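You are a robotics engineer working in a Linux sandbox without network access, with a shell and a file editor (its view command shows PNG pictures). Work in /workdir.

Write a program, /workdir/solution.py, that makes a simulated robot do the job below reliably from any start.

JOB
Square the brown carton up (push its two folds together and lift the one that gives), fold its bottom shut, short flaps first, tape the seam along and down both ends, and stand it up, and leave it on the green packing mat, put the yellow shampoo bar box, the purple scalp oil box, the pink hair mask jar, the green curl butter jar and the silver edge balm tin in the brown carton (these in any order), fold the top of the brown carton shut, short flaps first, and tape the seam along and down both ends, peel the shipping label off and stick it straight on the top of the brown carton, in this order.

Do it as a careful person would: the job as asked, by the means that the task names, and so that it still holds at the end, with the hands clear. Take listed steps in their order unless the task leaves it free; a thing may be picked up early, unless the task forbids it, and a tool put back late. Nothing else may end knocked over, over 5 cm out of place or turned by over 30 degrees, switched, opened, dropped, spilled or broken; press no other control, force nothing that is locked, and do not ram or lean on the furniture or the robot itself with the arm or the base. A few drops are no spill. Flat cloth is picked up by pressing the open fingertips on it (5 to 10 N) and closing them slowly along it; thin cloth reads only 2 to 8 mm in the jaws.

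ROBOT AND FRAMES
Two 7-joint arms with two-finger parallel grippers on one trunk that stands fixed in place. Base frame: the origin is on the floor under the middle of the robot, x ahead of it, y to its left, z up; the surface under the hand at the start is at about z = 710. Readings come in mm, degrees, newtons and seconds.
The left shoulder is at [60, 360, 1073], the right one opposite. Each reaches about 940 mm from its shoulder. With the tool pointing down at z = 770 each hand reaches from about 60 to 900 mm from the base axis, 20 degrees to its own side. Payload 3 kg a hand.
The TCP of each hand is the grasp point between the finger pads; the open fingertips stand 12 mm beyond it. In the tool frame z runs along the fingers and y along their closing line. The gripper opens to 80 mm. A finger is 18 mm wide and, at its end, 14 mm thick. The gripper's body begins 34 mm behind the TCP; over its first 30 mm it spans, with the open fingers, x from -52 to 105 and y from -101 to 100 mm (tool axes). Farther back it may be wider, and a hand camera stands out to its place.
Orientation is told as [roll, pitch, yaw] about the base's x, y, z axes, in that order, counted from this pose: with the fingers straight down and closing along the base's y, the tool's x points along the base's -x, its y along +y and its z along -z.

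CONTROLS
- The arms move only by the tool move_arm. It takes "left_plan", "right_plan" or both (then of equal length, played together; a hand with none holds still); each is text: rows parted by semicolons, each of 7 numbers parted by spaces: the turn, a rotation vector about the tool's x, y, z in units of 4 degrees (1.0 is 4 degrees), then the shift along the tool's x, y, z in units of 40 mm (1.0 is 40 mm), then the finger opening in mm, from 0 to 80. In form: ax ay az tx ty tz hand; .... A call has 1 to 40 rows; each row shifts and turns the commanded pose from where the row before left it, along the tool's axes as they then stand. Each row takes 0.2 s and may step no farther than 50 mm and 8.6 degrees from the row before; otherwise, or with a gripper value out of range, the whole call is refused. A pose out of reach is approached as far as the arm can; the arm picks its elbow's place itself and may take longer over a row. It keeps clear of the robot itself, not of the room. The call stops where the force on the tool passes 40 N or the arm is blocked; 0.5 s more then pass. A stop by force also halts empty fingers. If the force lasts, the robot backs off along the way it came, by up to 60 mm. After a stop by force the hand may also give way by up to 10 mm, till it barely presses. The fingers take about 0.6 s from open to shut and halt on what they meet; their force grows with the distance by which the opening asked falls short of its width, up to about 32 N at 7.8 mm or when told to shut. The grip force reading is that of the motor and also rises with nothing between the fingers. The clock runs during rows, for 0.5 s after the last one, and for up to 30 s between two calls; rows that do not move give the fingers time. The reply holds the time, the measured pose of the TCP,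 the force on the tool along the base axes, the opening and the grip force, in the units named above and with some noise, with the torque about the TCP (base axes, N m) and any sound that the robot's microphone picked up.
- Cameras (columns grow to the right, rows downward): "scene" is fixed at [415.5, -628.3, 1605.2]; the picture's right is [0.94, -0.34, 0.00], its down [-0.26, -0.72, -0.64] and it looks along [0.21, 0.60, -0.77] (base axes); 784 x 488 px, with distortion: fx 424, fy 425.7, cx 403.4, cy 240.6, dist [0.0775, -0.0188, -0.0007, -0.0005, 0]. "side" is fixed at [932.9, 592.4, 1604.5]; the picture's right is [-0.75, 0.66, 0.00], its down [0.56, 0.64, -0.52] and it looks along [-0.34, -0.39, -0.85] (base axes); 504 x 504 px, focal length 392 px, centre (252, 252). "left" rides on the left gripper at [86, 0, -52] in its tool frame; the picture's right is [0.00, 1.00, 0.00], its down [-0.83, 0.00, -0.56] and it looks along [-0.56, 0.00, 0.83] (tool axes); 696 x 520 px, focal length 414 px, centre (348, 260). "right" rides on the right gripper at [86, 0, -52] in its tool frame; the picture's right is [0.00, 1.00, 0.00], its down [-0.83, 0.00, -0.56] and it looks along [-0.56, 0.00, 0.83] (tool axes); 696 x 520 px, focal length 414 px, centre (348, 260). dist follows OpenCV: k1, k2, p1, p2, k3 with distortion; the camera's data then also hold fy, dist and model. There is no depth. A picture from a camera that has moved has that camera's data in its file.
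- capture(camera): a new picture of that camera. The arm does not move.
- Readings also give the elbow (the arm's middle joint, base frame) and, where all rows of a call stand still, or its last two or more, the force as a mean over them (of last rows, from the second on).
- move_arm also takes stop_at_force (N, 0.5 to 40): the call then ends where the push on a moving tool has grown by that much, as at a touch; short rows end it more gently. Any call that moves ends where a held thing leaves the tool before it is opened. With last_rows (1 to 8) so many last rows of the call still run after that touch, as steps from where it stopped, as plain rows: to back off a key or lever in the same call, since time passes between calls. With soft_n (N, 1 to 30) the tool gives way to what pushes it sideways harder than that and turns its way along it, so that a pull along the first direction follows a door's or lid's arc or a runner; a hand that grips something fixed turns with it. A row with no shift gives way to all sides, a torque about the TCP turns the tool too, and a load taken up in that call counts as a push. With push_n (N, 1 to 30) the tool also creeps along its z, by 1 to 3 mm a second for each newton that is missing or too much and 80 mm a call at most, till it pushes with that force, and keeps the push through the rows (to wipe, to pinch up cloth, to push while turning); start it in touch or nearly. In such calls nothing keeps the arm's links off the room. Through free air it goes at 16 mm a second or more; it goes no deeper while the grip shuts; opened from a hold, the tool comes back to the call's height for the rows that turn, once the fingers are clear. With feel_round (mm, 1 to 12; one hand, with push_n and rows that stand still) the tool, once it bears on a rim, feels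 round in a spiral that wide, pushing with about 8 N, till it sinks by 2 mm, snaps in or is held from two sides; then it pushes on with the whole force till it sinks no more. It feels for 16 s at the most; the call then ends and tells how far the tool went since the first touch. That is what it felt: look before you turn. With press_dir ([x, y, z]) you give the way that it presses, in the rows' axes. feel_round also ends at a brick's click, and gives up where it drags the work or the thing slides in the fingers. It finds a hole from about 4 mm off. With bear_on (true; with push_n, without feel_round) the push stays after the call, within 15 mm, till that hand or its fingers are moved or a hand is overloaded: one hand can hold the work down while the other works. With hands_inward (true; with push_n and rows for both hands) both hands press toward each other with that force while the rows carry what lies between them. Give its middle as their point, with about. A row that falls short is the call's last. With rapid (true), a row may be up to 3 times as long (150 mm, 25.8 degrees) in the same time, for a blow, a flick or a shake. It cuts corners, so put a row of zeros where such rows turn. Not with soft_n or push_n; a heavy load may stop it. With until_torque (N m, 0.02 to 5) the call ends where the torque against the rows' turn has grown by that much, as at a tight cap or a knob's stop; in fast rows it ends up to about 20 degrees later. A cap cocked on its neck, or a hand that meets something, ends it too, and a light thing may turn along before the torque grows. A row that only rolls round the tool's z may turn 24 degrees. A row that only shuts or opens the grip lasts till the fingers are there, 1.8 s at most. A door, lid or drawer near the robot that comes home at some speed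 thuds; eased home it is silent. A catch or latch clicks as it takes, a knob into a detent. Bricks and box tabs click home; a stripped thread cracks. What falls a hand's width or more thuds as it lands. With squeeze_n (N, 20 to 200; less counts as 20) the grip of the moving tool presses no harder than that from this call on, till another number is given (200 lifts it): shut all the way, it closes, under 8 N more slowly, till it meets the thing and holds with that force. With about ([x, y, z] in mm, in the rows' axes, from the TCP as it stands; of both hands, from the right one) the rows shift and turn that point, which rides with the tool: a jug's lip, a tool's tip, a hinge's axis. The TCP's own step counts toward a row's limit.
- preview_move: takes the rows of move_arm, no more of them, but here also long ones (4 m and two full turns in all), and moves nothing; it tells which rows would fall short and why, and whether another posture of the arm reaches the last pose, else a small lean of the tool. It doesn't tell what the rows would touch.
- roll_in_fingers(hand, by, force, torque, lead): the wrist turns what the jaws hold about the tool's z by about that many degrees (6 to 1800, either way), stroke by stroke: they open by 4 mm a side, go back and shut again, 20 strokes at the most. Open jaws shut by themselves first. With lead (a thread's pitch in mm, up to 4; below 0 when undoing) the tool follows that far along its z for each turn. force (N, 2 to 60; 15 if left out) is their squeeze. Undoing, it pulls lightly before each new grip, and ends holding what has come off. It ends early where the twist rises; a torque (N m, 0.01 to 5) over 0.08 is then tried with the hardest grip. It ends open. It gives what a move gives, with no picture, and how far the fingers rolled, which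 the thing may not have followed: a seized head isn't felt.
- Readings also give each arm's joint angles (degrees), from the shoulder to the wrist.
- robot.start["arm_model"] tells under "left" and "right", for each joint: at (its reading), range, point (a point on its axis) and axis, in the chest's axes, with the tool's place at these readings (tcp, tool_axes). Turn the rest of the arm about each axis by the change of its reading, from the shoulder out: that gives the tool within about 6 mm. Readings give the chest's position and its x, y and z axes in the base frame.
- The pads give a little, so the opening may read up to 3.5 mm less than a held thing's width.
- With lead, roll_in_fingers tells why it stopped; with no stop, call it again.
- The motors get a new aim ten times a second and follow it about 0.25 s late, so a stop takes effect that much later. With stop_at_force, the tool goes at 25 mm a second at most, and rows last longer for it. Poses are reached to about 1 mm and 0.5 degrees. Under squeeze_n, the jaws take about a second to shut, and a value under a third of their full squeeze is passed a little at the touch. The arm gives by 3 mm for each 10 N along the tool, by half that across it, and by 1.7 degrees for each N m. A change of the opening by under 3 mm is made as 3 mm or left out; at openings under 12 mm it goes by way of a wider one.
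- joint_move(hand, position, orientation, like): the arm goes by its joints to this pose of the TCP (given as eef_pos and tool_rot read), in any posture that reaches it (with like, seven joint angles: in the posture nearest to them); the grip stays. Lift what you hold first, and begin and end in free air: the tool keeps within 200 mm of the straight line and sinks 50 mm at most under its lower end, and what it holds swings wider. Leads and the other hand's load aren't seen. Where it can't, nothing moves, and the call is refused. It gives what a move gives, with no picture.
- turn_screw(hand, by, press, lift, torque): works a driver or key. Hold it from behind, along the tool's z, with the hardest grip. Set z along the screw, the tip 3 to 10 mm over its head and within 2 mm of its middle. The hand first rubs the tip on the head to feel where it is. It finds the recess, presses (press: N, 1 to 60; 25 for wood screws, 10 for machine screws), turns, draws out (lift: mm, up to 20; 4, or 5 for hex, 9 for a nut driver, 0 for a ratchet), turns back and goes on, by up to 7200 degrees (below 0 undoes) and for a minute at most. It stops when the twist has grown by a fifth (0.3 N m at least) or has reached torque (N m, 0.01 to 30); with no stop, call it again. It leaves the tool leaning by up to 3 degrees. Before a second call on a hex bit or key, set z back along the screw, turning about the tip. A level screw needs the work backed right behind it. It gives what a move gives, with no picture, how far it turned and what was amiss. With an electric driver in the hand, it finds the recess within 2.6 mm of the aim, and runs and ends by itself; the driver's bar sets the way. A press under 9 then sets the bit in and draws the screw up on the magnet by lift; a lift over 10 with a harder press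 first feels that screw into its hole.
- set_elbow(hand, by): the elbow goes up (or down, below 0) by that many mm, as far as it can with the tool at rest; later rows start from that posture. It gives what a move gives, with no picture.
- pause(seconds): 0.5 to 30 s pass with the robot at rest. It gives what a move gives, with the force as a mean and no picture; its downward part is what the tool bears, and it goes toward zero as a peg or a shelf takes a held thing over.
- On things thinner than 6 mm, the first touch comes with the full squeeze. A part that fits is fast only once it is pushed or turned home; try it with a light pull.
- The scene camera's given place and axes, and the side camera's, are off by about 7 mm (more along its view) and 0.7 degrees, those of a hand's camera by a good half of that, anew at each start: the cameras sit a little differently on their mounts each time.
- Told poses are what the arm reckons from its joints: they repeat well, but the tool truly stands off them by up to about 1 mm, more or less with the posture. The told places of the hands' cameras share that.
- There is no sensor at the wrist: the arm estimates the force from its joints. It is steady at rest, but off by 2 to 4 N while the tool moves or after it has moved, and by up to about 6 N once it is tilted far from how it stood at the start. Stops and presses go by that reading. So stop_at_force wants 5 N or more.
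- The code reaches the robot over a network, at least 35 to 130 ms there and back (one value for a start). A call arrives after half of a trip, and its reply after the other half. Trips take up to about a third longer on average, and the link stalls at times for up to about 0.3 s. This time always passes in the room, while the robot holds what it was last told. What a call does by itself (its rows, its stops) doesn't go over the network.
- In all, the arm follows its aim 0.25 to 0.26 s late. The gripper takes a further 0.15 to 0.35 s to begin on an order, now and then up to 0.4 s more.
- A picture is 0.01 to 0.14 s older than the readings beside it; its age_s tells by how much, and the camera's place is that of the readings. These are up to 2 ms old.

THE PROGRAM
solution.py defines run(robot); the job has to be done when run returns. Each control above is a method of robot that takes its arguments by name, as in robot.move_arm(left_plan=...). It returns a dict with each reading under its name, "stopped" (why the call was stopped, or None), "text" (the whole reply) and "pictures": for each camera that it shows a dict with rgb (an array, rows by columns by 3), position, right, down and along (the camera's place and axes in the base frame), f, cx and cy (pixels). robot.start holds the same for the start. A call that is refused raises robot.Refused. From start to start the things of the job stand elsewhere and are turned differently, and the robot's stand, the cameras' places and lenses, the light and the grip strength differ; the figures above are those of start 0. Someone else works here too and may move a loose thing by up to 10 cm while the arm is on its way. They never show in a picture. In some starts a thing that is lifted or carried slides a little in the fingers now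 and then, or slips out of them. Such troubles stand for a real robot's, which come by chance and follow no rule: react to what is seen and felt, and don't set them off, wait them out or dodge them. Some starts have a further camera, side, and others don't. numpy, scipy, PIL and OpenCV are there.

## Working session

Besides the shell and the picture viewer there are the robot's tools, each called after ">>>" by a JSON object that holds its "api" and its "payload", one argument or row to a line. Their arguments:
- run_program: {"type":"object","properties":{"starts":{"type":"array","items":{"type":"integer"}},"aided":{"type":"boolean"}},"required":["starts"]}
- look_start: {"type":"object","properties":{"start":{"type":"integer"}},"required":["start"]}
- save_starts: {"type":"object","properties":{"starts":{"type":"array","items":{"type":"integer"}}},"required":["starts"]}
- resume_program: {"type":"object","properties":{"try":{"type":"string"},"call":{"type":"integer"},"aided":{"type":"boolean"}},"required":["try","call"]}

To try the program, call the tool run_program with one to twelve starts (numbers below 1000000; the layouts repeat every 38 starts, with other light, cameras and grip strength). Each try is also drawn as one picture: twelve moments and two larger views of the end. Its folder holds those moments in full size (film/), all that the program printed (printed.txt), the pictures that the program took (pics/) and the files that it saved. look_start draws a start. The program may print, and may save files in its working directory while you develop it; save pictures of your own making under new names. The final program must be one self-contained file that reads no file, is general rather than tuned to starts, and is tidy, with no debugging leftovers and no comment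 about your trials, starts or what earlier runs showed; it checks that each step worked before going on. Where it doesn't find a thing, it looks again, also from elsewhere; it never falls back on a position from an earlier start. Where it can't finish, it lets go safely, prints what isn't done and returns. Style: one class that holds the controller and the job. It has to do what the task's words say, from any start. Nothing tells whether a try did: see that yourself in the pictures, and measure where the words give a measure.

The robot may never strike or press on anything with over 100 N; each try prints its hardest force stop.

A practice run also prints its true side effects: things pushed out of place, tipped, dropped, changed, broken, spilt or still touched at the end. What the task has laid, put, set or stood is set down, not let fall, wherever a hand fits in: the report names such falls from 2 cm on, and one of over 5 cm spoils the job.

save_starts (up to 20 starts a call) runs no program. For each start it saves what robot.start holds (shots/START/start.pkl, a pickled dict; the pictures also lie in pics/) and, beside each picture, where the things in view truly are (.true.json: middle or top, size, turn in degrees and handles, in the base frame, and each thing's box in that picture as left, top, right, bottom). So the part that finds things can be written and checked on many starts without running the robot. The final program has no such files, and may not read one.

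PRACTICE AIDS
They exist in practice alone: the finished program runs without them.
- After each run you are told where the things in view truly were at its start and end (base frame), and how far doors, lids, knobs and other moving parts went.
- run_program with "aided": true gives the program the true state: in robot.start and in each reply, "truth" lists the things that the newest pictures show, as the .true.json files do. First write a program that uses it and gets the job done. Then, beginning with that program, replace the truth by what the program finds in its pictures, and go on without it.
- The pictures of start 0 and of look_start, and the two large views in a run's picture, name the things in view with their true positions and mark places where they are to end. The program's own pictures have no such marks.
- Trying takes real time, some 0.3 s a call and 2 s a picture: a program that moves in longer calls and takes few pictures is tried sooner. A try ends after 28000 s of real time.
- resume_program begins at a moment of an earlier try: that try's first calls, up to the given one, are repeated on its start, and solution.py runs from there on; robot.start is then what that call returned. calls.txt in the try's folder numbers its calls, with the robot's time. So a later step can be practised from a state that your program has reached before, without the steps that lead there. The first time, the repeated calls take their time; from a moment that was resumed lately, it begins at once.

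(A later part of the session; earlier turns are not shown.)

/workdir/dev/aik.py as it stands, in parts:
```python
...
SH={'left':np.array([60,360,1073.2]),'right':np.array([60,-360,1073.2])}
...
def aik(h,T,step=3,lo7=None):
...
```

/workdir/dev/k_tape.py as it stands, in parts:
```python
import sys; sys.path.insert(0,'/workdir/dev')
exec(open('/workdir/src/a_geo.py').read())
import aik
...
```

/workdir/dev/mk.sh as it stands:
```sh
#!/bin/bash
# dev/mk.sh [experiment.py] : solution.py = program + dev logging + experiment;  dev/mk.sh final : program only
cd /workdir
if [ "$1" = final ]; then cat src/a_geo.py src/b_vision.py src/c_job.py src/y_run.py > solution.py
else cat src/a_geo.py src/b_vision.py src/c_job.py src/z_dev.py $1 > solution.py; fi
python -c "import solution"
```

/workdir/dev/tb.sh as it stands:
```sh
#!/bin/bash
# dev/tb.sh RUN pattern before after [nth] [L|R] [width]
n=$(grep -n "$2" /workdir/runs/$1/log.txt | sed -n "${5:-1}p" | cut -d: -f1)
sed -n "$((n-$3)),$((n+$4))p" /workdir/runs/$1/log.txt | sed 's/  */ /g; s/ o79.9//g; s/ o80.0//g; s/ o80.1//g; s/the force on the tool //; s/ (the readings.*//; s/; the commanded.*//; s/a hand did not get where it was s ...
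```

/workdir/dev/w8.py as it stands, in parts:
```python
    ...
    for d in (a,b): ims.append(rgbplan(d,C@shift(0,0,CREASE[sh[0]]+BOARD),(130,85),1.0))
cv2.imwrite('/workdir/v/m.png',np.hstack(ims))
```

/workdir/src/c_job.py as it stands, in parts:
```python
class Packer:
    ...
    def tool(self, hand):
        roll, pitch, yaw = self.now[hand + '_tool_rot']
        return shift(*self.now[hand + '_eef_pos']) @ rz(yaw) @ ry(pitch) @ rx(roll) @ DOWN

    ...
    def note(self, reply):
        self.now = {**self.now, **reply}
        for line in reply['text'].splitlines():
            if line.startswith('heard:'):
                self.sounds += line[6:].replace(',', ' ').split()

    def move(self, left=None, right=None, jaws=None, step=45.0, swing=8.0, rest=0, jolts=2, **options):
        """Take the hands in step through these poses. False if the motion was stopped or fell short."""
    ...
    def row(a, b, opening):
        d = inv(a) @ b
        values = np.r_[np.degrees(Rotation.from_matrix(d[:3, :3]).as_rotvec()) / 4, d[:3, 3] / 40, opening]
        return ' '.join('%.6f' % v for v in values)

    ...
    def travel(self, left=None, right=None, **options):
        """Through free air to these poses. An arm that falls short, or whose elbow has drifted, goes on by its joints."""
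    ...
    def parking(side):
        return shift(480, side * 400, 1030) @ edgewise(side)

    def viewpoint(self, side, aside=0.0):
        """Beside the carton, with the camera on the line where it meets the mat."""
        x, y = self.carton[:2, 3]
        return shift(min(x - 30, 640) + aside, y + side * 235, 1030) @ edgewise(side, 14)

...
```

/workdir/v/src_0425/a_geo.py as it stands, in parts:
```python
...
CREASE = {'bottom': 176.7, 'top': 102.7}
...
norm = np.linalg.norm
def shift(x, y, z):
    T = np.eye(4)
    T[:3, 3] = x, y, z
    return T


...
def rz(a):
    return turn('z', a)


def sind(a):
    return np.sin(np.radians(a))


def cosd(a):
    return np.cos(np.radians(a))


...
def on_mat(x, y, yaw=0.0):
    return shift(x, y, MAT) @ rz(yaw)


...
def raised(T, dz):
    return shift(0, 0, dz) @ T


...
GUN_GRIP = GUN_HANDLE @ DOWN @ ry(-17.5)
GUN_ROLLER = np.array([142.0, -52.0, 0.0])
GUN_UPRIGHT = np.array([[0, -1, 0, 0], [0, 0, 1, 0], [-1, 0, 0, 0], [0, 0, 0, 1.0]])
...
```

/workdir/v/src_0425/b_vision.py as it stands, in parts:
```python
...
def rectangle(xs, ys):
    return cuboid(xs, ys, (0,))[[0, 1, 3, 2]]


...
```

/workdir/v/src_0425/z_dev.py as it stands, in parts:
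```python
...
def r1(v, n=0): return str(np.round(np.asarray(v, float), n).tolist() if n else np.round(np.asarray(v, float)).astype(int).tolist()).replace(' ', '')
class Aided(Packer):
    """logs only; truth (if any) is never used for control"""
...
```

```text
truly, at the start (base frame, mm): brown carton middle [595.0, 131.0, 714.0], turned -77.0 degrees; green packing mat top [610.0, 105.0, 712.0], turned -90.0 degrees; yellow shampoo bar box middle [468.0, 506.0, 725.0], turned 125.0 degrees; brown carton inside top [551.0, 121.0, 790.0], turned -77.0 degrees; purple scalp oil box middle [585.0, 529.0, 727.0], turned 18.0 degrees; pink hair mask jar middle [539.0, 407.0, 731.0], turned -39.0 degrees; green curl butter jar middle [417.0, 211.0, 731.0], turned -25.0 degrees; silver edge balm tin middle [713.0, 361.0, 724.0], turned 4.0 degrees; shipping label middle [590.0, -347.0, 785.0], turned -78.0 degrees; brown carton back wall middle [629.0, -15.0, 723.0], turned to 178.0 degrees (shut 90.0, open 0.0); brown carton right wall middle [636.0, -44.0, 716.0], turned to 2.0 degrees (shut 90.0, open 0.0); brown carton back bottom flap middle [543.0, -35.0, 723.0], turned to 0.0 degrees (shut 90.0, open 0.0); brown carton back top flap middle [716.0, 6.0, 723.0], turned to 0.0 degrees (shut 90.0, open 0.0); brown carton right bottom flap middle [554.0, -63.0, 716.0], turned to -0.0 degrees (shut 90.0, open 0.0); brown carton right top flap middle [719.0, -24.0, 716.0], turned to -0.0 degrees (shut 90.0, open 0.0); red tape gun middle [629.0, -190.0, 739.0], turned 0.0 degrees
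truly, at the end (base frame, mm): brown carton middle [628.0, -39.0, 764.0], turned -176.0 degrees; green packing mat top [610.0, 105.0, 712.0], turned -90.0 degrees; brown carton inside top [622.0, 37.0, 720.0], turned -176.0 degrees; purple scalp oil box middle [625.0, 43.0, 774.0], turned 94.0 degrees; pink hair mask jar middle [624.0, 45.0, 736.0], turned 56.0 degrees; green curl butter jar middle [558.0, 37.0, 770.0], turned 69.0 degrees; silver edge balm tin middle [686.0, 50.0, 733.0], turned 99.0 degrees; shipping label middle [622.0, 9.0, 817.0], turned -85.0 degrees; brown carton front top flap middle [625.0, -1.0, 815.0], turned to 90.2 degrees (shut 90.0, open 0.0); brown carton back top flap middle [613.0, 75.0, 815.0], turned to 90.2 degrees (shut 90.0, open 0.0); red tape gun middle [633.0, -189.0, 739.0], turned 0.0 degrees; brown carton back wall middle [611.0, 113.0, 764.0], turned to 92.5 degrees (shut 90.0, open 0.0); brown carton right top flap middle [551.0, 33.0, 811.0], turned to 89.9 degrees (shut 90.0, open 0.0); label feeder middle [616.0, -342.0, 747.0], turned -78.0 degrees; brown carton left top flap middle [688.0, 40.0, 811.0], turned to 89.9 degrees (shut 90.0, open 0.0); brown carton right wall middle [513.0, 29.0, 764.0], turned to 87.5 degrees (shut 90.0, open 0.0)
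truly, parts that move: brown carton back wall turns from 90 (shut) to 0 (open) degrees: 178 at the start, 45 to 178 on the way, 92.5 at the end; brown carton right wall turns from 90 (shut) to 0 (open) degrees: 2 at the start, 2 to 135 on the way, 87.5 at the end; brown carton back bottom flap turns from 90 (shut) to 0 (open) degrees: 0 at the start, -0.9 to 90.4 on the way, 90 at the end; brown carton back top flap turns from 90 (shut) to 0 (open) degrees: 0 at the start, -33.9 to 90.3 on the way, 90.2 at the end; brown carton right bottom flap turns from 90 (shut) to 0 (open) degrees: -0 at the start, -0 to 152.6 on the way, 89.7 at the end; brown carton right top flap turns from 90 (shut) to 0 (open) degrees: -0 at the start, -139.3 to 104.6 on the way, 89.9 at the end; brown carton left bottom flap turns from 90 (shut) to 0 (open) degrees: 0 at the start, 0 to 150.9 on the way, 89.7 at the end; brown carton front bottom flap turns from 90 (shut) to 0 (open) degrees: 0 at the start, -1.3 to 90.3 on the way, 90 at the end
253 undone tape_seam
548 the hand missed the pink jar ('pick', 1383)
891  (stopped in row 19 (left hand): the force on the tool passed its limit at ('stick_label', 1488)
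The carton is packed, taped and labelled.

start 128: the program ran to its end; ended at 822 s after 424 calls; force stops 0; side effects: none; picture: runs/078_start128/film.png
truly, at the start (base frame, mm): brown carton middle [653.0, -1.0, 714.0], turned 162.0 degrees; green packing mat top [660.0, 55.0, 712.0], turned -90.0 degrees; yellow shampoo bar box middle [514.0, 292.0, 725.0], turned 10.0 degrees; brown carton inside top [667.0, 42.0, 790.0], turned 162.0 degrees; purple scalp oil box middle [394.0, 355.0, 727.0], turned -26.0 degrees; pink hair mask jar middle [495.0, 472.0, 731.0], turned 7.0 degrees; green curl butter jar middle [900.0, 438.0, 731.0], turned -107.0 degrees; silver edge balm tin middle [877.0, 230.0, 724.0], turned -105.0 degrees; shipping label middle [658.0, -405.0, 785.0], turned -74.0 degrees; brown carton left top flap middle [656.0, -91.0, 720.0], turned to 0.0 degrees (shut 90.0, open 0.0); brown carton front top flap middle [626.0, -85.0, 714.0], turned to 0.0 degrees (shut 90.0, open 0.0); red tape gun middle [678.0, -240.0, 739.0], turned 0.0 degrees; brown carton back top flap middle [484.0, -40.0, 723.0], turned to 0.0 degrees (shut 90.0, open 0.0); brown carton left wall middle [682.0, -10.0, 720.0], turned to 2.0 degrees (shut 90.0, open 0.0); brown carton right top flap middle [456.0, -27.0, 716.0], turned to -0.0 degrees (shut 90.0, open 0.0); brown carton back wall middle [511.0, 45.0, 723.0], turned to 178.0 degrees (shut 90.0, open 0.0)
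truly, at the end (base frame, mm): brown carton middle [648.0, -98.0, 764.0], turned -177.0 degrees; green packing mat top [660.0, 55.0, 712.0], turned -90.0 degrees; yellow shampoo bar box middle [571.0, -19.0, 734.0], turned 94.0 degrees; brown carton inside top [643.0, -21.0, 720.0], turned -177.0 degrees; purple scalp oil box middle [646.0, -14.0, 774.0], turned 94.0 degrees; pink hair mask jar middle [644.0, -13.0, 736.0], turned 100.0 degrees; green curl butter jar middle [579.0, -10.0, 770.0], turned 137.0 degrees; silver edge balm tin middle [699.0, -7.0, 733.0], turned -176.0 degrees; shipping label middle [641.0, -52.0, 817.0], turned -87.0 degrees; brown carton front top flap middle [645.0, -59.0, 815.0], turned to 90.3 degrees (shut 90.0, open 0.0); brown carton back top flap middle [634.0, 17.0, 815.0], turned to 90.2 degrees (shut 90.0, open 0.0); red tape gun middle [681.0, -246.0, 739.0], turned 0.0 degrees; brown carton back wall middle [632.0, 55.0, 764.0], turned to 92.6 degrees (shut 90.0, open 0.0); brown carton right top flap middle [571.0, -24.0, 811.0], turned to 90.0 degrees (shut 90.0, open 0.0); label feeder middle [683.0, -398.0, 747.0], turned -74.0 degrees; brown carton left top flap middle [708.0, -18.0, 811.0], turned to 90.0 degrees (shut 90.0, open 0.0)
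truly, parts that move: brown carton left top flap turns from 90 (shut) to 0 (open) degrees: 0 at the start, -139.7 to 130.7 on the way, 90 at the end; brown carton front top flap turns from 90 (shut) to 0 (open) degrees: 0 at the start, -34 to 90.5 on the way, 90.3 at the end; brown carton back top flap turns from 90 (shut) to 0 (open) degrees: 0 at the start, -34.5 to 90.3 on the way, 90.2 at the end; brown carton left wall turns from 90 (shut) to 0 (open) degrees: 2 at the start, 2 to 135 on the way, 87.4 at the end; brown carton right top flap turns from 90 (shut) to 0 (open) degrees: -0 at the start, -142.3 to 103.9 on the way, 90 at the end; brown carton back wall turns from 90 (shut) to 0 (open) degrees: 178 at the start, 45 to 178 on the way, 92.6 at the end; brown carton back bottom flap turns from 90 (shut) to 0 (open) degrees: 0 at the start, -2.2 to 90.3 on the way, 90 at the end; brown carton right bottom flap turns from 90 (shut) to 0 (open) degrees: -0 at the start, -0 to 154.6 on the way, 89.7 at the end
The carton is packed, taped and labelled.

start 129: the program ran to its end; ended at 824 s after 421 calls; force stops 0; side effects: none; picture: runs/078_start129/film.png
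truly, at the start (base frame, mm): green packing mat top [610.0, 55.0, 712.0], turned -90.0 degrees; yellow shampoo bar box middle [435.0, 295.0, 725.0], turned -24.0 degrees; brown carton inside top [598.0, 144.0, 790.0], turned -161.0 degrees; purple scalp oil box middle [713.0, 412.0, 727.0], turned -118.0 degrees; pink hair mask jar middle [390.0, 390.0, 731.0], turned -35.0 degrees; green curl butter jar middle [439.0, 506.0, 731.0], turned -8.0 degrees; silver edge balm tin middle [592.0, 364.0, 724.0], turned 92.0 degrees; shipping label middle [634.0, -396.0, 785.0], turned -90.0 degrees; brown carton back top flap middle [501.0, -31.0, 723.0], turned to 0.0 degrees (shut 90.0, open 0.0); brown carton front top flap middle [642.0, 19.0, 714.0], turned to 0.0 degrees (shut 90.0, open 0.0); brown carton left top flap middle [669.0, 32.0, 720.0], turned to 0.0 degrees (shut 90.0, open 0.0); brown carton back wall middle [471.0, 52.0, 723.0], turned to 178.0 degrees (shut 90.0, open 0.0); brown carton left wall middle [641.0, 112.0, 720.0], turned to 2.0 degrees (shut 90.0, open 0.0); brown carton back bottom flap middle [442.0, 136.0, 723.0], turned to 0.0 degrees (shut 90.0, open 0.0); red tape gun middle [651.0, -253.0, 739.0], turned 1.0 degrees; brown carton right bottom flap middle [415.0, 122.0, 716.0], turned to -0.0 degrees (shut 90.0, open 0.0)
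truly, at the end (base frame, mm): brown carton middle [619.0, -90.0, 764.0], turned -178.0 degrees; green packing mat top [610.0, 55.0, 712.0], turned -90.0 degrees; yellow shampoo bar box middle [545.0, -9.0, 734.0], turned 93.0 degrees; brown carton inside top [615.0, -14.0, 720.0], turned -178.0 degrees; purple scalp oil box middle [621.0, -6.0, 774.0], turned -91.0 degrees; pink hair mask jar middle [617.0, -8.0, 736.0], turned 58.0 degrees; green curl butter jar middle [551.0, -8.0, 770.0], turned 85.0 degrees; silver edge balm tin middle [675.0, -3.0, 733.0], turned -177.0 degrees; shipping label middle [634.0, -396.0, 785.0], turned -90.0 degrees; brown carton back top flap middle [607.0, 25.0, 815.0], turned to 90.3 degrees (shut 90.0, open 0.0); brown carton front top flap middle [617.0, -52.0, 815.0], turned to 90.3 degrees (shut 90.0, open 0.0); red tape gun middle [650.0, -258.0, 739.0], turned 1.0 degrees; brown carton back wall middle [605.0, 63.0, 764.0], turned to 92.6 degrees (shut 90.0, open 0.0); brown carton right top flap middle [543.0, -15.0, 811.0], turned to 90.0 degrees (shut 90.0, open 0.0); label feeder middle [660.0, -396.0, 747.0], turned -90.0 degrees; brown carton left top flap middle [681.0, -12.0, 811.0], turned to 90.0 degrees (shut 90.0, open 0.0)
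truly, parts that move: brown carton back top flap turns from 90 (shut) to 0 (open) degrees: 0 at the start, -34.8 to 90.3 on the way, 90.3 at the end; brown carton front top flap turns from 90 (shut) to 0 (open) degrees: 0 at the start, -35.1 to 90.6 on the way, 90.3 at the end; brown carton left top flap turns from 90 (shut) to 0 (open) degrees: 0 at the start, -142.2 to 131.2 on the way, 90 at the end; brown carton back wall turns from 90 (shut) to 0 (open) degrees: 178 at the start, 45 to 178 on the way, 92.6 at the end; brown carton left wall turns from 90 (shut) to 0 (open) degrees: 2 at the start, 2 to 135 on the way, 87.4 at the end; brown carton back bottom flap turns from 90 (shut) to 0 (open) degrees: 0 at the start, -2 to 90.4 on the way, 90 at the end; brown carton right bottom flap turns from 90 (shut) to 0 (open) degrees: -0 at the start, -0 to 156.6 on the way, 89.7 at the end; brown carton front bottom flap turns from 90 (shut) to 0 (open) degrees: 0 at the start, -1.2 to 90.3 on the way, 90 at the end
741  (out of reach) ('stick_label', 1481)
761 undone stick_label
771  (out of reach) ('stick_label', 1481)
791 undone stick_label
802  (out of reach) ('stick_label', 1481)
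822 undone stick_label
Stopped, as a hand did not get where it was sent (out of reach). Not done: stick the label on, leave the carton on the mat.

start 130: the program ran to its end; ended at 859 s after 425 calls; force stops 0; side effects: none; picture: runs/078_start130/film.png
truly, at the start (base frame, mm): brown carton middle [637.0, 128.0, 714.0], turned -90.0 degrees; green packing mat top [660.0, 55.0, 712.0], turned -90.0 degrees; yellow shampoo bar box middle [705.0, 293.0, 726.0], turned 107.0 degrees; brown carton inside top [592.0, 128.0, 790.0], turned -90.0 degrees; purple scalp oil box middle [861.0, 334.0, 727.0], turned 157.0 degrees; pink hair mask jar middle [435.0, 63.0, 731.0], turned -148.0 degrees; green curl butter jar middle [612.0, 356.0, 731.0], turned -120.0 degrees; silver edge balm tin middle [424.0, 182.0, 724.0], turned 42.0 degrees; shipping label middle [526.0, -410.0, 785.0], turned -63.0 degrees; red tape gun middle [678.0, -240.0, 739.0], turned 0.0 degrees; brown carton right wall middle [636.0, -52.0, 716.0], turned to 2.0 degrees (shut 90.0, open 0.0); brown carton left bottom flap middle [552.0, 159.0, 720.0], turned to 0.0 degrees (shut 90.0, open 0.0); brown carton left wall middle [637.0, 158.0, 720.0], turned to 2.0 degrees (shut 90.0, open 0.0); brown carton right top flap middle [721.0, -53.0, 716.0], turned to -0.0 degrees (shut 90.0, open 0.0); brown carton back wall middle [636.0, -22.0, 723.0], turned to 178.0 degrees (shut 90.0, open 0.0); brown carton right bottom flap middle [551.0, -52.0, 716.0], turned to -0.0 degrees (shut 90.0, open 0.0)
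truly, at the end (base frame, mm): brown carton middle [655.0, -103.0, 764.0], turned -175.0 degrees; green packing mat top [660.0, 55.0, 712.0], turned -90.0 degrees; yellow shampoo bar box middle [579.0, -25.0, 734.0], turned -83.0 degrees; brown carton inside top [648.0, -27.0, 720.0], turned -175.0 degrees; purple scalp oil box middle [656.0, -20.0, 774.0], turned 93.0 degrees; pink hair mask jar middle [650.0, -19.0, 736.0], turned -52.0 degrees; green curl butter jar middle [586.0, -26.0, 770.0], turned -24.0 degrees; silver edge balm tin middle [708.0, -13.0, 733.0], turned 135.0 degrees; shipping label middle [647.0, -57.0, 817.0], turned -84.0 degrees; brown carton front top flap middle [651.0, -65.0, 815.0], turned to 90.3 degrees (shut 90.0, open 0.0); brown carton back top flap middle [641.0, 12.0, 815.0], turned to 90.2 degrees (shut 90.0, open 0.0); red tape gun middle [683.0, -230.0, 739.0], turned -1.0 degrees; brown carton back wall middle [637.0, 50.0, 764.0], turned to 91.3 degrees (shut 90.0, open 0.0); brown carton right top flap middle [578.0, -32.0, 811.0], turned to 90.0 degrees (shut 90.0, open 0.0); label feeder middle [549.0, -398.0, 747.0], turned -63.0 degrees; brown carton left top flap middle [715.0, -21.0, 811.0], turned to 90.0 degrees (shut 90.0, open 0.0)
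truly, parts that move: brown carton right wall turns from 90 (shut) to 0 (open) degrees: 2 at the start, 2 to 135 on the way, 88.7 at the end; brown carton left bottom flap turns from 90 (shut) to 0 (open) degrees: 0 at the start, 0 to 154.8 on the way, 89.7 at the end; brown carton left wall turns from 90 (shut) to 0 (open) degrees: 2 at the start, 2 to 135 on the way, 88.7 at the end; brown carton right top flap turns from 90 (shut) to 0 (open) degrees: -0 at the start, -141.8 to 104.3 on the way, 90 at the end; brown carton back wall turns from 90 (shut) to 0 (open) degrees: 178 at the start, 45 to 178 on the way, 91.3 at the end; brown carton right bottom flap turns from 90 (shut) to 0 (open) degrees: -0 at the start, -0 to 145 on the way, 89.7 at the end; brown carton front bottom flap turns from 90 (shut) to 0 (open) degrees: 0 at the start, -1.2 to 90.3 on the way, 90 at the end; brown carton back bottom flap turns from 90 (shut) to 0 (open) degrees: 0 at the start, -1.3 to 90.4 on the way, 90 at the end
378 the hand missed the silver tin ('pick', 1383)
The carton is packed, taped and labelled.
```

```bash
cd /workdir; for s in 115 122 125; do echo == $s; grep "LOOK" runs/078_start$s/log.txt | awk '{print $1,$2,$6,$7}' | sed -n '8,11p' | tr '\n' ';'; echo; NOC=1 dev/tb.sh 078_start$s "TROUBLE.*roll" 6 0 1 R 170 | grep -v TROUBLE; done; for s in 118 129; do echo == $s; NOC=1 dev/tb.sh 078_start$s "TROUBLE.*label" 6 0 1 "" 260 | grep -v TROUBLE; done
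```

```text
== 115
LOOK 25 [668,75] -11.4;LOOK 31 [665,76] -10.6;LOOK 43 [693,21] -20.6;
 220 #112 bear_down:725 [501,106,1067] F[0,1,3] M-0.4 o22.0 
 221 #113 bear_down:725 [501,106,1067] F[0,1,3] M-0.39 o22.0 
 225 #114 tape_seam:1223 [400,123,992] F[-2,2,-4] M0.4 o22.0 by 7.0 mm and 2.0 degrees) heard: rip
 q [-12,43,37,93,1,47,-84] [-14,16,65,139,164,47,-72]
 228 #115 tape_seam:1233 [416,118,1049] F[-1,2,-5] M0.25 o22.0 
 231 #116 tape_seam:1235 [542,-88,1101] F[-1,0,-6] M0.2 o22.0 heard: snap
== 122
LOOK 25 [622,71] 0.5;LOOK 31 [601,93] 89.0;LOOK 33 [605,95] 90.5;LOOK 35 [607,95] 89.0;
 729 #356 bear_down:725 [436,68,995] F[2,2,6] M-0.41 o21.8 
 731 #357 tape_seam:1223 [380,63,968] F[0,0,-1] M0.3 o21.8 by 5.0 mm and 1.0 degrees)
 q [35,34,-14,111,56,37,-108] [-40,85,79,155,0,-33,38]
 733 #358 tape_seam:1233 [363,60,971] F[0,1,0] M0.33 o21.8 by 5.0 mm and 0.0 degrees)
 q [35,34,-14,111,56,37,-108] [-41,85,78,158,-3,-33,40]
 736 #359 tape_seam:1235 [482,-120,1029] F[1,2,-1] M0.12 o21.8 heard: snap
== 125
LOOK 25 [667,70] -6.6;LOOK 31 [668,68] -6.6;LOOK 37 [647,101] 90.2;LOOK 39 [651,94] 89.0;
 222 #116 bear_down:719 [496,104,1072] F[-1,-2,6] M-0.54 o21.8 
 224 #117 bear_down:725 [496,104,1072] F[-1,-2,6] M-0.55 o21.8 
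 228 #118 tape_seam:1223 [395,120,1000] F[-2,-2,-2] M0.15 o21.8 by 7.0 mm and 2.0 degrees)
 q [-13,44,39,93,-2,47,-83] [9,6,43,140,163,47,-60]
 230 #119 tape_seam:1233 [412,118,1055] F[-2,-1,-2] M0.11 o21.8 
 234 #120 tape_seam:1235 [540,-90,1107] F[-1,-1,-2] M0.05 o21.8 heard: snap
== 118
 725 #375 seek:897 [584,179,1030] F[-2,-1,-2] M-0.27 | [481,-520,985] F[0,1,0] M0.09 
SEEK 71 label 1 [512,-519,785] -1 tilt 0 () err [1.2,-0.4]
 729 #377 stick_label:1479 [480,400,1029] F[-2,-2,-1] M-0.31 o8.8 | [454,-518,906] F[-2,1,1] M-0.01 o39.9 
 731 #378 stick_label:1480 [480,400,1029] F[-3,-1,-2] M-0.28 o8.8 | [454,-519,826] F[-1,1,2] M0.1 o39.9 
 732 #379 stick_label:1481 [480,400,1029] F[-3,-1,-2] M-0.23 o8.8 | [455,-519,802] F[-2,0,3] M0.21 o39.9 by 5.0 mm and 0.0 degrees)
 q [-57,-29,50,144,26,58,-115] [109,-32,-139,162,2,-33,-130]
== 129
 734 #370 seek:897 [582,221,1029] F[0,0,0] M-0.18 | [604,-398,984] F[1,1,-1] M-0.12 
SEEK 73 label 1 [634,-396,785] -0 tilt 0 () err [-0.4,0.1]
 738 #372 stick_label:1479 [482,400,1029] F[0,0,0] M-0.2 o8.4 | [576,-397,905] F[5,0,1] M0.43 o39.8 
 740 #373 stick_label:1480 [482,400,1029] F[-1,0,0] M-0.24 o8.4 | [576,-396,825] F[2,1,2] M0.27 o39.8 
 741 #374 stick_label:1481 [482,399,1029] F[0,0,0] M-0.12 o8.4 | [576,-397,801] F[4,-1,2] M0.49 o39.8 by 4.0 mm and 0.0 degrees)
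 q [-10,-19,5,145,2,53,-97] [-12,31,6,147,-2,-33,-95]
```

```bash
cd /workdir && cat > dev/k_plot.py <<'E'
import sys; sys.path.insert(0,'/workdir/dev')
exec(open('/workdir/src/a_geo.py').read())
import aik
def path(x,y,yaw,end):
    seam=on_mat(x,y,yaw)@shift(0,0,CREASE[end])@rz(180)
    gun=lambda u,z,lean=0: seam@shift(u,0,z)@GUN_UPRIGHT@rz(lean)@shift(*-GUN_ROLLER)@GUN_GRIP
    W=[(-125,-45,0),(-94,10,0),(0,8,8),(92,8,10),(96,9.5,35),(104,9.5,44),(115,8,50),(124,2,62),(126,-6,78),(109,-38,78)]
    return [gun(*(np.array(a)*(1-t)+np.array(b)*t)) for a,b in zip(W,W[1:]) for t in np.arange(0,1,0.125)]
def swivel(Q):
    q=np.radians(Q); u=np.c_[np.sin(q[:,1])*np.cos(q[:,0]),-np.sin(q[:,1])*np.sin(q[:,0]),np.cos(q[:,1])]
    return u
ims=[]
for c in eval(sys.argv[1]):
    im=np.zeros((360,72*5,3),np.uint8)
    for i,T in enumerate(path(*c)):
        Q,m=aik.aik('right',T,0.5); k=Q[:,1]>0; Q,m=Q[k],m[k]
        if not len(Q): continue
        for q,mm,u in zip(Q,m,swivel(Q)):
            x,y,z=T[:3,0],T[:3,1],T[:3,2]; e=-cosd(q[6])*x-sind(q[6])*y; W=T[:3,3]-207*z-88*e; d=W-aik.SH['right']; d/=norm(d)
            up=np.array([0,0,1.])-d*d[2]; up/=norm(up); a=np.degrees(np.arctan2(u@np.cross(d,up),u@up))
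            mm=min(q[3]-27,174-q[3],164-abs(q[4]),q[5]+33,119+q[6],209-q[6],99-q[1])
            col=(0,int(min(60+mm*8,255)),0) if q[5]>0 else (0,0,int(min(80+mm*8,255)))
            if abs(q[4])>90 and q[5]>0: col=(int(min(60+mm*8,255)),int(min(60+mm*8,255))//2,0)
            off=0 if q[5]>0 and abs(q[4])<=90 else 2 if q[5]>0 else 3
            cv2.rectangle(im,(i*5+off,int(180-a)),(i*5+off+1,int(180-a)),col,-1)
    for k in range(9): cv2.line(im,(k*40,0),(k*40,8),(255,255,255))
    cv2.line(im,(0,180),(360,180),(90,90,90)); cv2.putText(im,str(c),(4,24),0,0.45,(255,255,255)); ims.append(im)
cv2.imwrite('/workdir/v/m.png',np.vstack([np.hstack(ims[i:i+4]) for i in range(0,len(ims),4)]))
E
python dev/k_plot.py "[(620,75,0,'top'),(620,75,0,'bottom'),(668,75,-8,'bottom'),(668,75,-8,'top'),(620,25,0,'top'),(620,-60,0,'top'),(620,-60,0,'bottom'),(620,75,7,'top')]"
```

```text
(no output)
```

View /workdir/v/m.png

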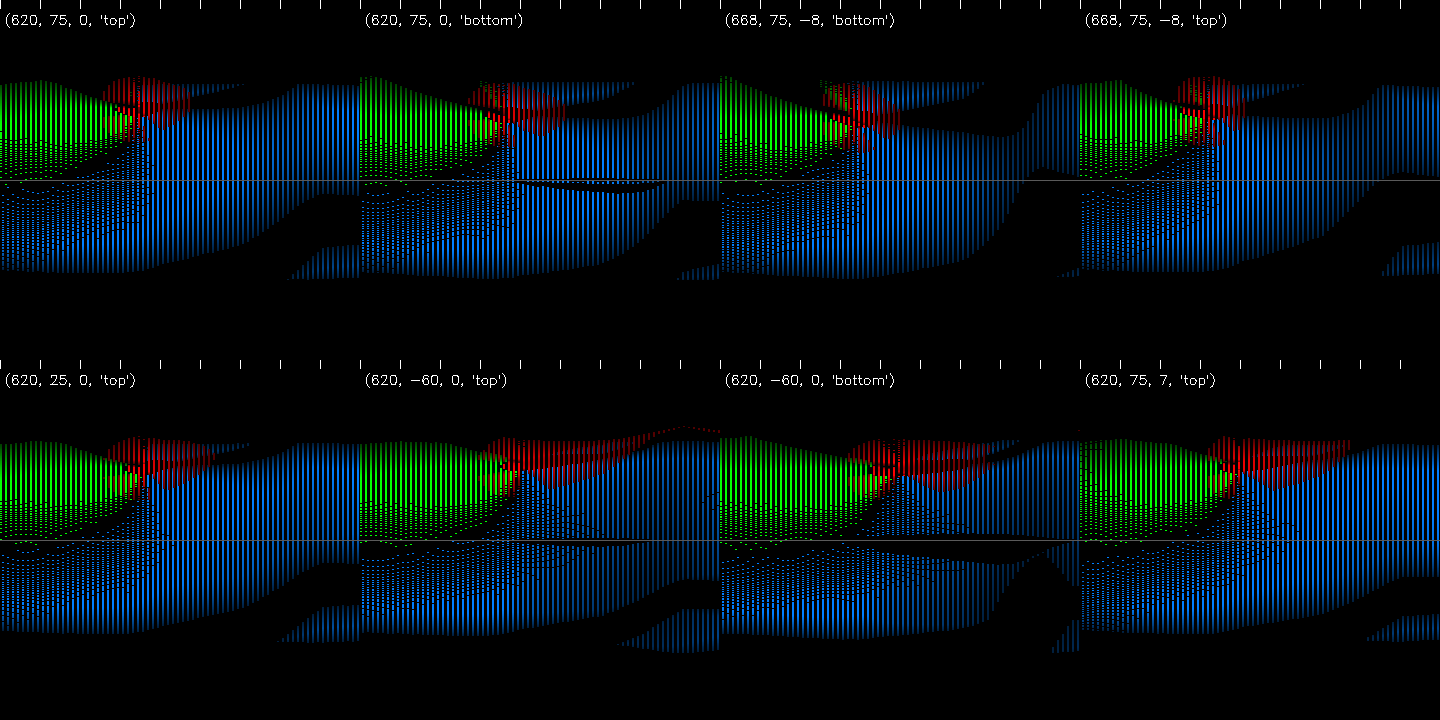

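```bash
cd /workdir && cat > dev/x2.py <<'E'
def rows_of(b, poses):
    P = [b.aim['right']] + poses
    return '; '.join(b.row(P[i], P[i + 1], 80) for i in range(len(poses)))
def run(robot):
    b = Aided(robot); b.travel(b.parking(1)); out = open('out.txt', 'w')
    def q(): return r1(b.now['right_joint angles']) + 'e%d' % b.now['right_elbow'][2]
    for x, y, yaw, end, fix in [(620, 75, 4, 'top', 0), (620, 75, 4, 'top', 1), (620, 75, 4, 'top', 2), (650, 70, -4, 'bottom', 0), (650, 70, -4, 'bottom', 2), (620, -65, 0, 'bottom', 2), (620, -65, 5, 'top', 2)]:
        b.carton = on_mat(x, y, yaw); seam = b.carton @ shift(0, 0, CREASE[end]) @ rz(180)
        def gun(u, z, lean=0.0): return seam @ shift(u, 0, z) @ GUN_UPRIGHT @ rz(lean) @ shift(*-GUN_ROLLER) @ GUN_GRIP
        b.travel(right=b.viewpoint(-1)); b.move(right=shift(640, y - 220, 930) @ GUN_GRIP)
        b.move(right=[shift(0, -220, 0) @ gun(-135, 0), gun(-135, -40)], step=25)
        for z in (-45, -30, -12):
            for u in (-125, -107, -125): b.move(right=gun(u, z), step=25)
        b.move(right=[gun(-122, 28), gun(-96, 28)], step=15, rest=2)
        print((x, y, yaw, end, fix), q(), file=out)
        if fix == 1: b.note(robot.set_elbow(hand='right', by=300)); print('   elbow', q(), file=out)
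        W = [[(-94, 10)], [(-70, 8, 8), (0, 8, 8)], [(92, 8, 10)], [(96, 9.5, 35)], [(104, 9.5, 44), (115, 8, 50), (124, 2, 62)], [(126, -6, 78)], [(114, -6, 78), (109, -38, 78)], [(113, -40, 36)]]
        r = robot.preview_move(right_plan=rows_of(b, [gun(*w) for way in W for w in way])); print('   PRE', r['text'][:200], file=out)
        for i, way in enumerate(W):
            ok = b.move(right=[gun(*w) for w in way], step=6 if i < 4 else 8, swing=3)
            if i > 0: print('   ', way[-1], ok, q(), file=out, flush=True)
            if fix == 2 and i == 2:
                T = b.tool('right'); b.note(robot.set_elbow(hand='right', by=300)); print('   elbow', q(), r1(b.tool('right')[:3, 3] - T[:3, 3], 1), b.now['text'][-120:].replace('\n', ' '), file=out)
            if not ok: break
        b.move(right=[raised(b.aim['right'], 50), shift(30, -190, 0) @ gun(130, 30, 20)], step=25)
E
dev/mk.sh dev/x2.py
```

```text
(no output)
```

>>> {"api": "run_program", "payload": {
  "starts": [0]
}}

```text
start 0: the program ran to its end; ended at 369 s after 164 calls; force stops 0; side effects: none; picture: runs/079_start0/film.png
truly, at the start (base frame, mm): brown carton middle [675.0, 123.0, 714.0], turned -85.0 degrees; green packing mat top [660.0, 55.0, 712.0], turned -90.0 degrees; yellow shampoo bar box middle [687.0, 489.0, 725.0], turned -23.0 degrees; brown carton inside top [631.0, 119.0, 790.0], turned -85.0 degrees; purple scalp oil box middle [729.0, 384.0, 727.0], turned -65.0 degrees; pink hair mask jar middle [592.0, 341.0, 731.0], turned 34.0 degrees; green curl butter jar middle [403.0, 332.0, 731.0], turned 111.0 degrees; silver edge balm tin middle [920.0, 211.0, 724.0], turned 70.0 degrees; shipping label middle [706.0, -417.0, 785.0],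 turned -95.0 degrees; brown carton back bottom flap middle [600.0, -34.0, 723.0], turned to 0.0 degrees (shut 90.0, open 0.0); brown carton right bottom flap middle [607.0, -64.0, 716.0], turned to -0.0 degrees (shut 90.0, open 0.0); brown carton back wall middle [689.0, -26.0, 723.0], turned to 178.0 degrees (shut 90.0, open 0.0); brown carton front bottom flap middle [586.0, 115.0, 714.0], turned to 0.0 degrees (shut 90.0, open 0.0); brown carton right wall middle [692.0, -56.0, 716.0], turned to 2.0 degrees (shut 90.0, open 0.0); brown carton left bottom flap middle [588.0, 146.0, 720.0], turned to 0.0 degrees (shut 90.0, open 0.0); red tape gun middle [620.0, -250.0, 739.0], turned 0.0 degrees
truly, at the end (base frame, mm): brown carton middle [675.0, 123.0, 714.0], turned -85.0 degrees; green packing mat top [660.0, 55.0, 712.0], turned -90.0 degrees; yellow shampoo bar box middle [687.0, 489.0, 725.0], turned -23.0 degrees; brown carton inside top [631.0, 119.0, 790.0], turned -85.0 degrees; purple scalp oil box middle [729.0, 384.0, 727.0], turned -65.0 degrees; pink hair mask jar middle [592.0, 341.0, 731.0], turned 34.0 degrees; green curl butter jar middle [403.0, 332.0, 731.0], turned 111.0 degrees; silver edge balm tin middle [920.0, 211.0, 724.0], turned 70.0 degrees; shipping label middle [706.0, -417.0, 785.0], turned -95.0 degrees; red tape gun middle [620.0, -250.0, 739.0], turned 0.0 degrees; brown carton right bottom flap middle [607.0, -64.0, 716.0], turned to -0.0 degrees (shut 90.0, open 0.0); brown carton back bottom flap middle [600.0, -34.0, 723.0], turned to 0.0 degrees (shut 90.0, open 0.0); label feeder middle [731.0, -419.0, 747.0], turned -95.0 degrees; brown carton left bottom flap middle [588.0, 146.0, 720.0], turned to 0.0 degrees (shut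 90.0, open 0.0); brown carton right wall middle [692.0, -56.0, 716.0], turned to 2.0 degrees (shut 90.0, open 0.0); brown carton back wall middle [689.0, -26.0, 723.0], turned to 178.0 degrees (shut 90.0, open 0.0)
truly, parts that move: brown carton back bottom flap turns from 90 (shut) to 0 (open) degrees: 0 at the start, 0 to 0 on the way, 0 at the end; brown carton right bottom flap turns from 90 (shut) to 0 (open) degrees: -0 at the start, -0 to -0 on the way, -0 at the end; brown carton back wall turns from 90 (shut) to 0 (open) degrees: 178 at the start, 178 to 178 on the way, 178 at the end; brown carton front bottom flap turns from 90 (shut) to 0 (open) degrees: 0 at the start, 0 to 0 on the way, 0 at the end; brown carton right wall turns from 90 (shut) to 0 (open) degrees: 2 at the start, 2 to 2 on the way, 2 at the end; brown carton left bottom flap turns from 90 (shut) to 0 (open) degrees: 0 at the start, 0 to 0 on the way, 0 at the end; brown carton right top flap turns from 90 (shut) to 0 (open) degrees: -0 at the start, -0 to -0 on the way, -0 at the end; brown carton back top flap turns from 90 (shut) to 0 (open) degrees: 0 at the start, 0 to 0 on the way, 0 at the end
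```

```bash
cd /workdir; cut -c1-230 runs/079_start0/out.txt
```

```text
(620, 75, 4, 'top', 0) [16,49,10,69,75,63,68]e1217
   PRE every row is in reach
    (0, 8, 8) True [13,29,16,103,88,54,43]e1311
    (92, 8, 10) True [13,16,20,122,98,52,33]e1354
    (96, 9.5, 35) True [15,7,23,138,119,51,-6]e1378
    (124, 2, 62) True [19,7,25,152,142,63,-53]e1377
    (126, -6, 78) True [21,19,23,154,146,76,-80]e1345
    (109, -38, 78) True [22,27,19,150,143,78,-82]e1320
    (113, -40, 36) True [16,12,22,140,124,54,-16]e1366
(620, 75, 4, 'top', 1) [8,50,22,69,66,57,70]e1216
   elbow [8,50,22,69,66,57,70]e1216
   PRE every row is in reach
    (0, 8, 8) True [3,31,28,103,83,50,43]e1305
    (92, 8, 10) True [1,18,33,122,96,49,32]e1352
    (96, 9.5, 35) True [3,8,36,138,120,50,-7]e1377
    (124, 2, 62) True [7,9,37,152,143,62,-55]e1374
    (126, -6, 78) True [10,22,33,154,144,73,-83]e1341
    (109, -38, 78) True [11,30,29,149,141,74,-86]e1311
    (113, -40, 36) True [4,14,35,139,124,51,-18]e1363
(620, 75, 4, 'top', 2) [3,52,32,70,59,54,71]e1210
   PRE every row is in reach
    (0, 8, 8) True [-8,35,43,104,77,42,44]e1296
    (92, 8, 10) True [-14,22,50,122,93,42,32]e1345
   elbow [-7,20,42,122,95,46,32]e1349 [-0.1,0.0,0.4] as the arm can: row 1 chest position: [0.0, 0.0, 1073.2] chest axes: [[1.0, 0.0, 0.0], [0.0, 1.0, 0.0], [0.0, 0.0, 1.0]]
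    (96, 9.5, 35) True [-6,9,45,137,119,48,-8]e1375
    (124, 2, 62) True [-1,11,46,151,142,60,-56]e1372
    (126, -6, 78) True [3,24,40,153,144,71,-86]e1336
    (109, -38, 78) True [4,32,35,148,140,72,-89]e1305
    (113, -40, 36) True [-4,16,43,139,124,49,-20]e1359
(650, 70, -4, 'bottom', 0) [1,47,33,70,59,48,78]e1238
   PRE every row is in reach
    (0, 8, 8) True [-9,29,44,102,79,37,52]e1319
    (92, 8, 10) True [-13,15,51,118,98,38,40]e1364
    (96, 9.5, 35) True [-11,3,54,131,126,39,0]e1385
    (124, 2, 62) True [-7,0,57,146,155,50,-49]e1388
    (126, -6, 78) True [-7,14,57,149,160,61,-82]e1368
    (109, -38, 78) True [-4,23,51,146,156,63,-88]e1342
    (113, -40, 36) True [-22,12,65,133,132,37,-16]e1374
(650, 70, -4, 'bottom', 2) [-4,50,42,70,52,45,80]e1229
   PRE every row is in reach
    (0, 8, 8) True [-18,35,57,102,72,31,54]e1305
    (92, 8, 10) True [-29,26,71,118,91,28,39]e1347
   elbow [-17,17,55,118,97,36,39]e1361 [0.0,0.1,0.1]  row 1 chest position: [-0.1, 0.1, 1073.2] chest axes: [[1.0, 0.0, 0.0001], [0.0, 1.0, -0.0001], [-0.0001, 0.0001, 1.0]]
    (96, 9.5, 35) True [-16,3,58,131,126,38,0]e1386
    (124, 2, 62) True [-11,0,62,145,155,50,-49]e1389
    (126, -6, 78) True [-8,15,58,149,161,61,-84]e1367
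    (109, -38, 78) True [-5,24,52,146,156,62,-89]e1340
    (113, -40, 36) True [-24,14,68,133,133,36,-18]e1371
(620, -65, 0, 'bottom', 2) [-26,41,50,88,52,54,72]e1275
   PRE every row is in reach
    (0, 8, 8) True [-44,24,66,118,72,48,49]e1347
    (92, 8, 10) True [-58,-11,73,136,98,72,40]e1387
   elbow [-10,-3,27,135,93,64,40]e1393 [0.2,-0.1,-0.2] as the arm can: row 1 chest position: [0.0, 0.0, 1073.2] chest axes: [[1.0, 0.0, 0.0], [0.0, 1.0, 0.0], [0.0, 0.0, 1.0]]
    (96, 9.5, 35) True [-5,-18,28,153,110,63,8]e1396
    (124, 2, 62) True [0,-25,36,171,136,69,-31]e1386
    (126, -6, 78) True [-3,-12,40,174,144,79,-64]e1395
    (109, -38, 78) True [-8,3,37,169,137,79,-74]e1385
    (113, -40, 36) True [-7,-13,32,156,116,64,-2]e1397
(620, -65, 5, 'top', 2) [-11,43,31,84,61,63,63]e1254
   PRE every row is in reach
    (0, 8, 8) True [-20,25,37,115,76,58,40]e1330
    (92, 8, 10) True [-24,9,40,134,88,62,30]e1374
   elbow [-24,9,40,134,88,62,30]e1375 [-0.3,0.1,0.1] as the arm can: row 1 chest position: [0.0, 0.0, 1073.2] chest axes: [[1.0, 0.0, 0.0], [0.0, 1.0, 0.0], [0.0, 0.0, 1.0]]
    (96, 9.5, 35) True [-22,-5,41,152,106,67,-4]e1393
    (124, 2, 62) False [-22,-3,46,167,124,76,-49]e1392
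```

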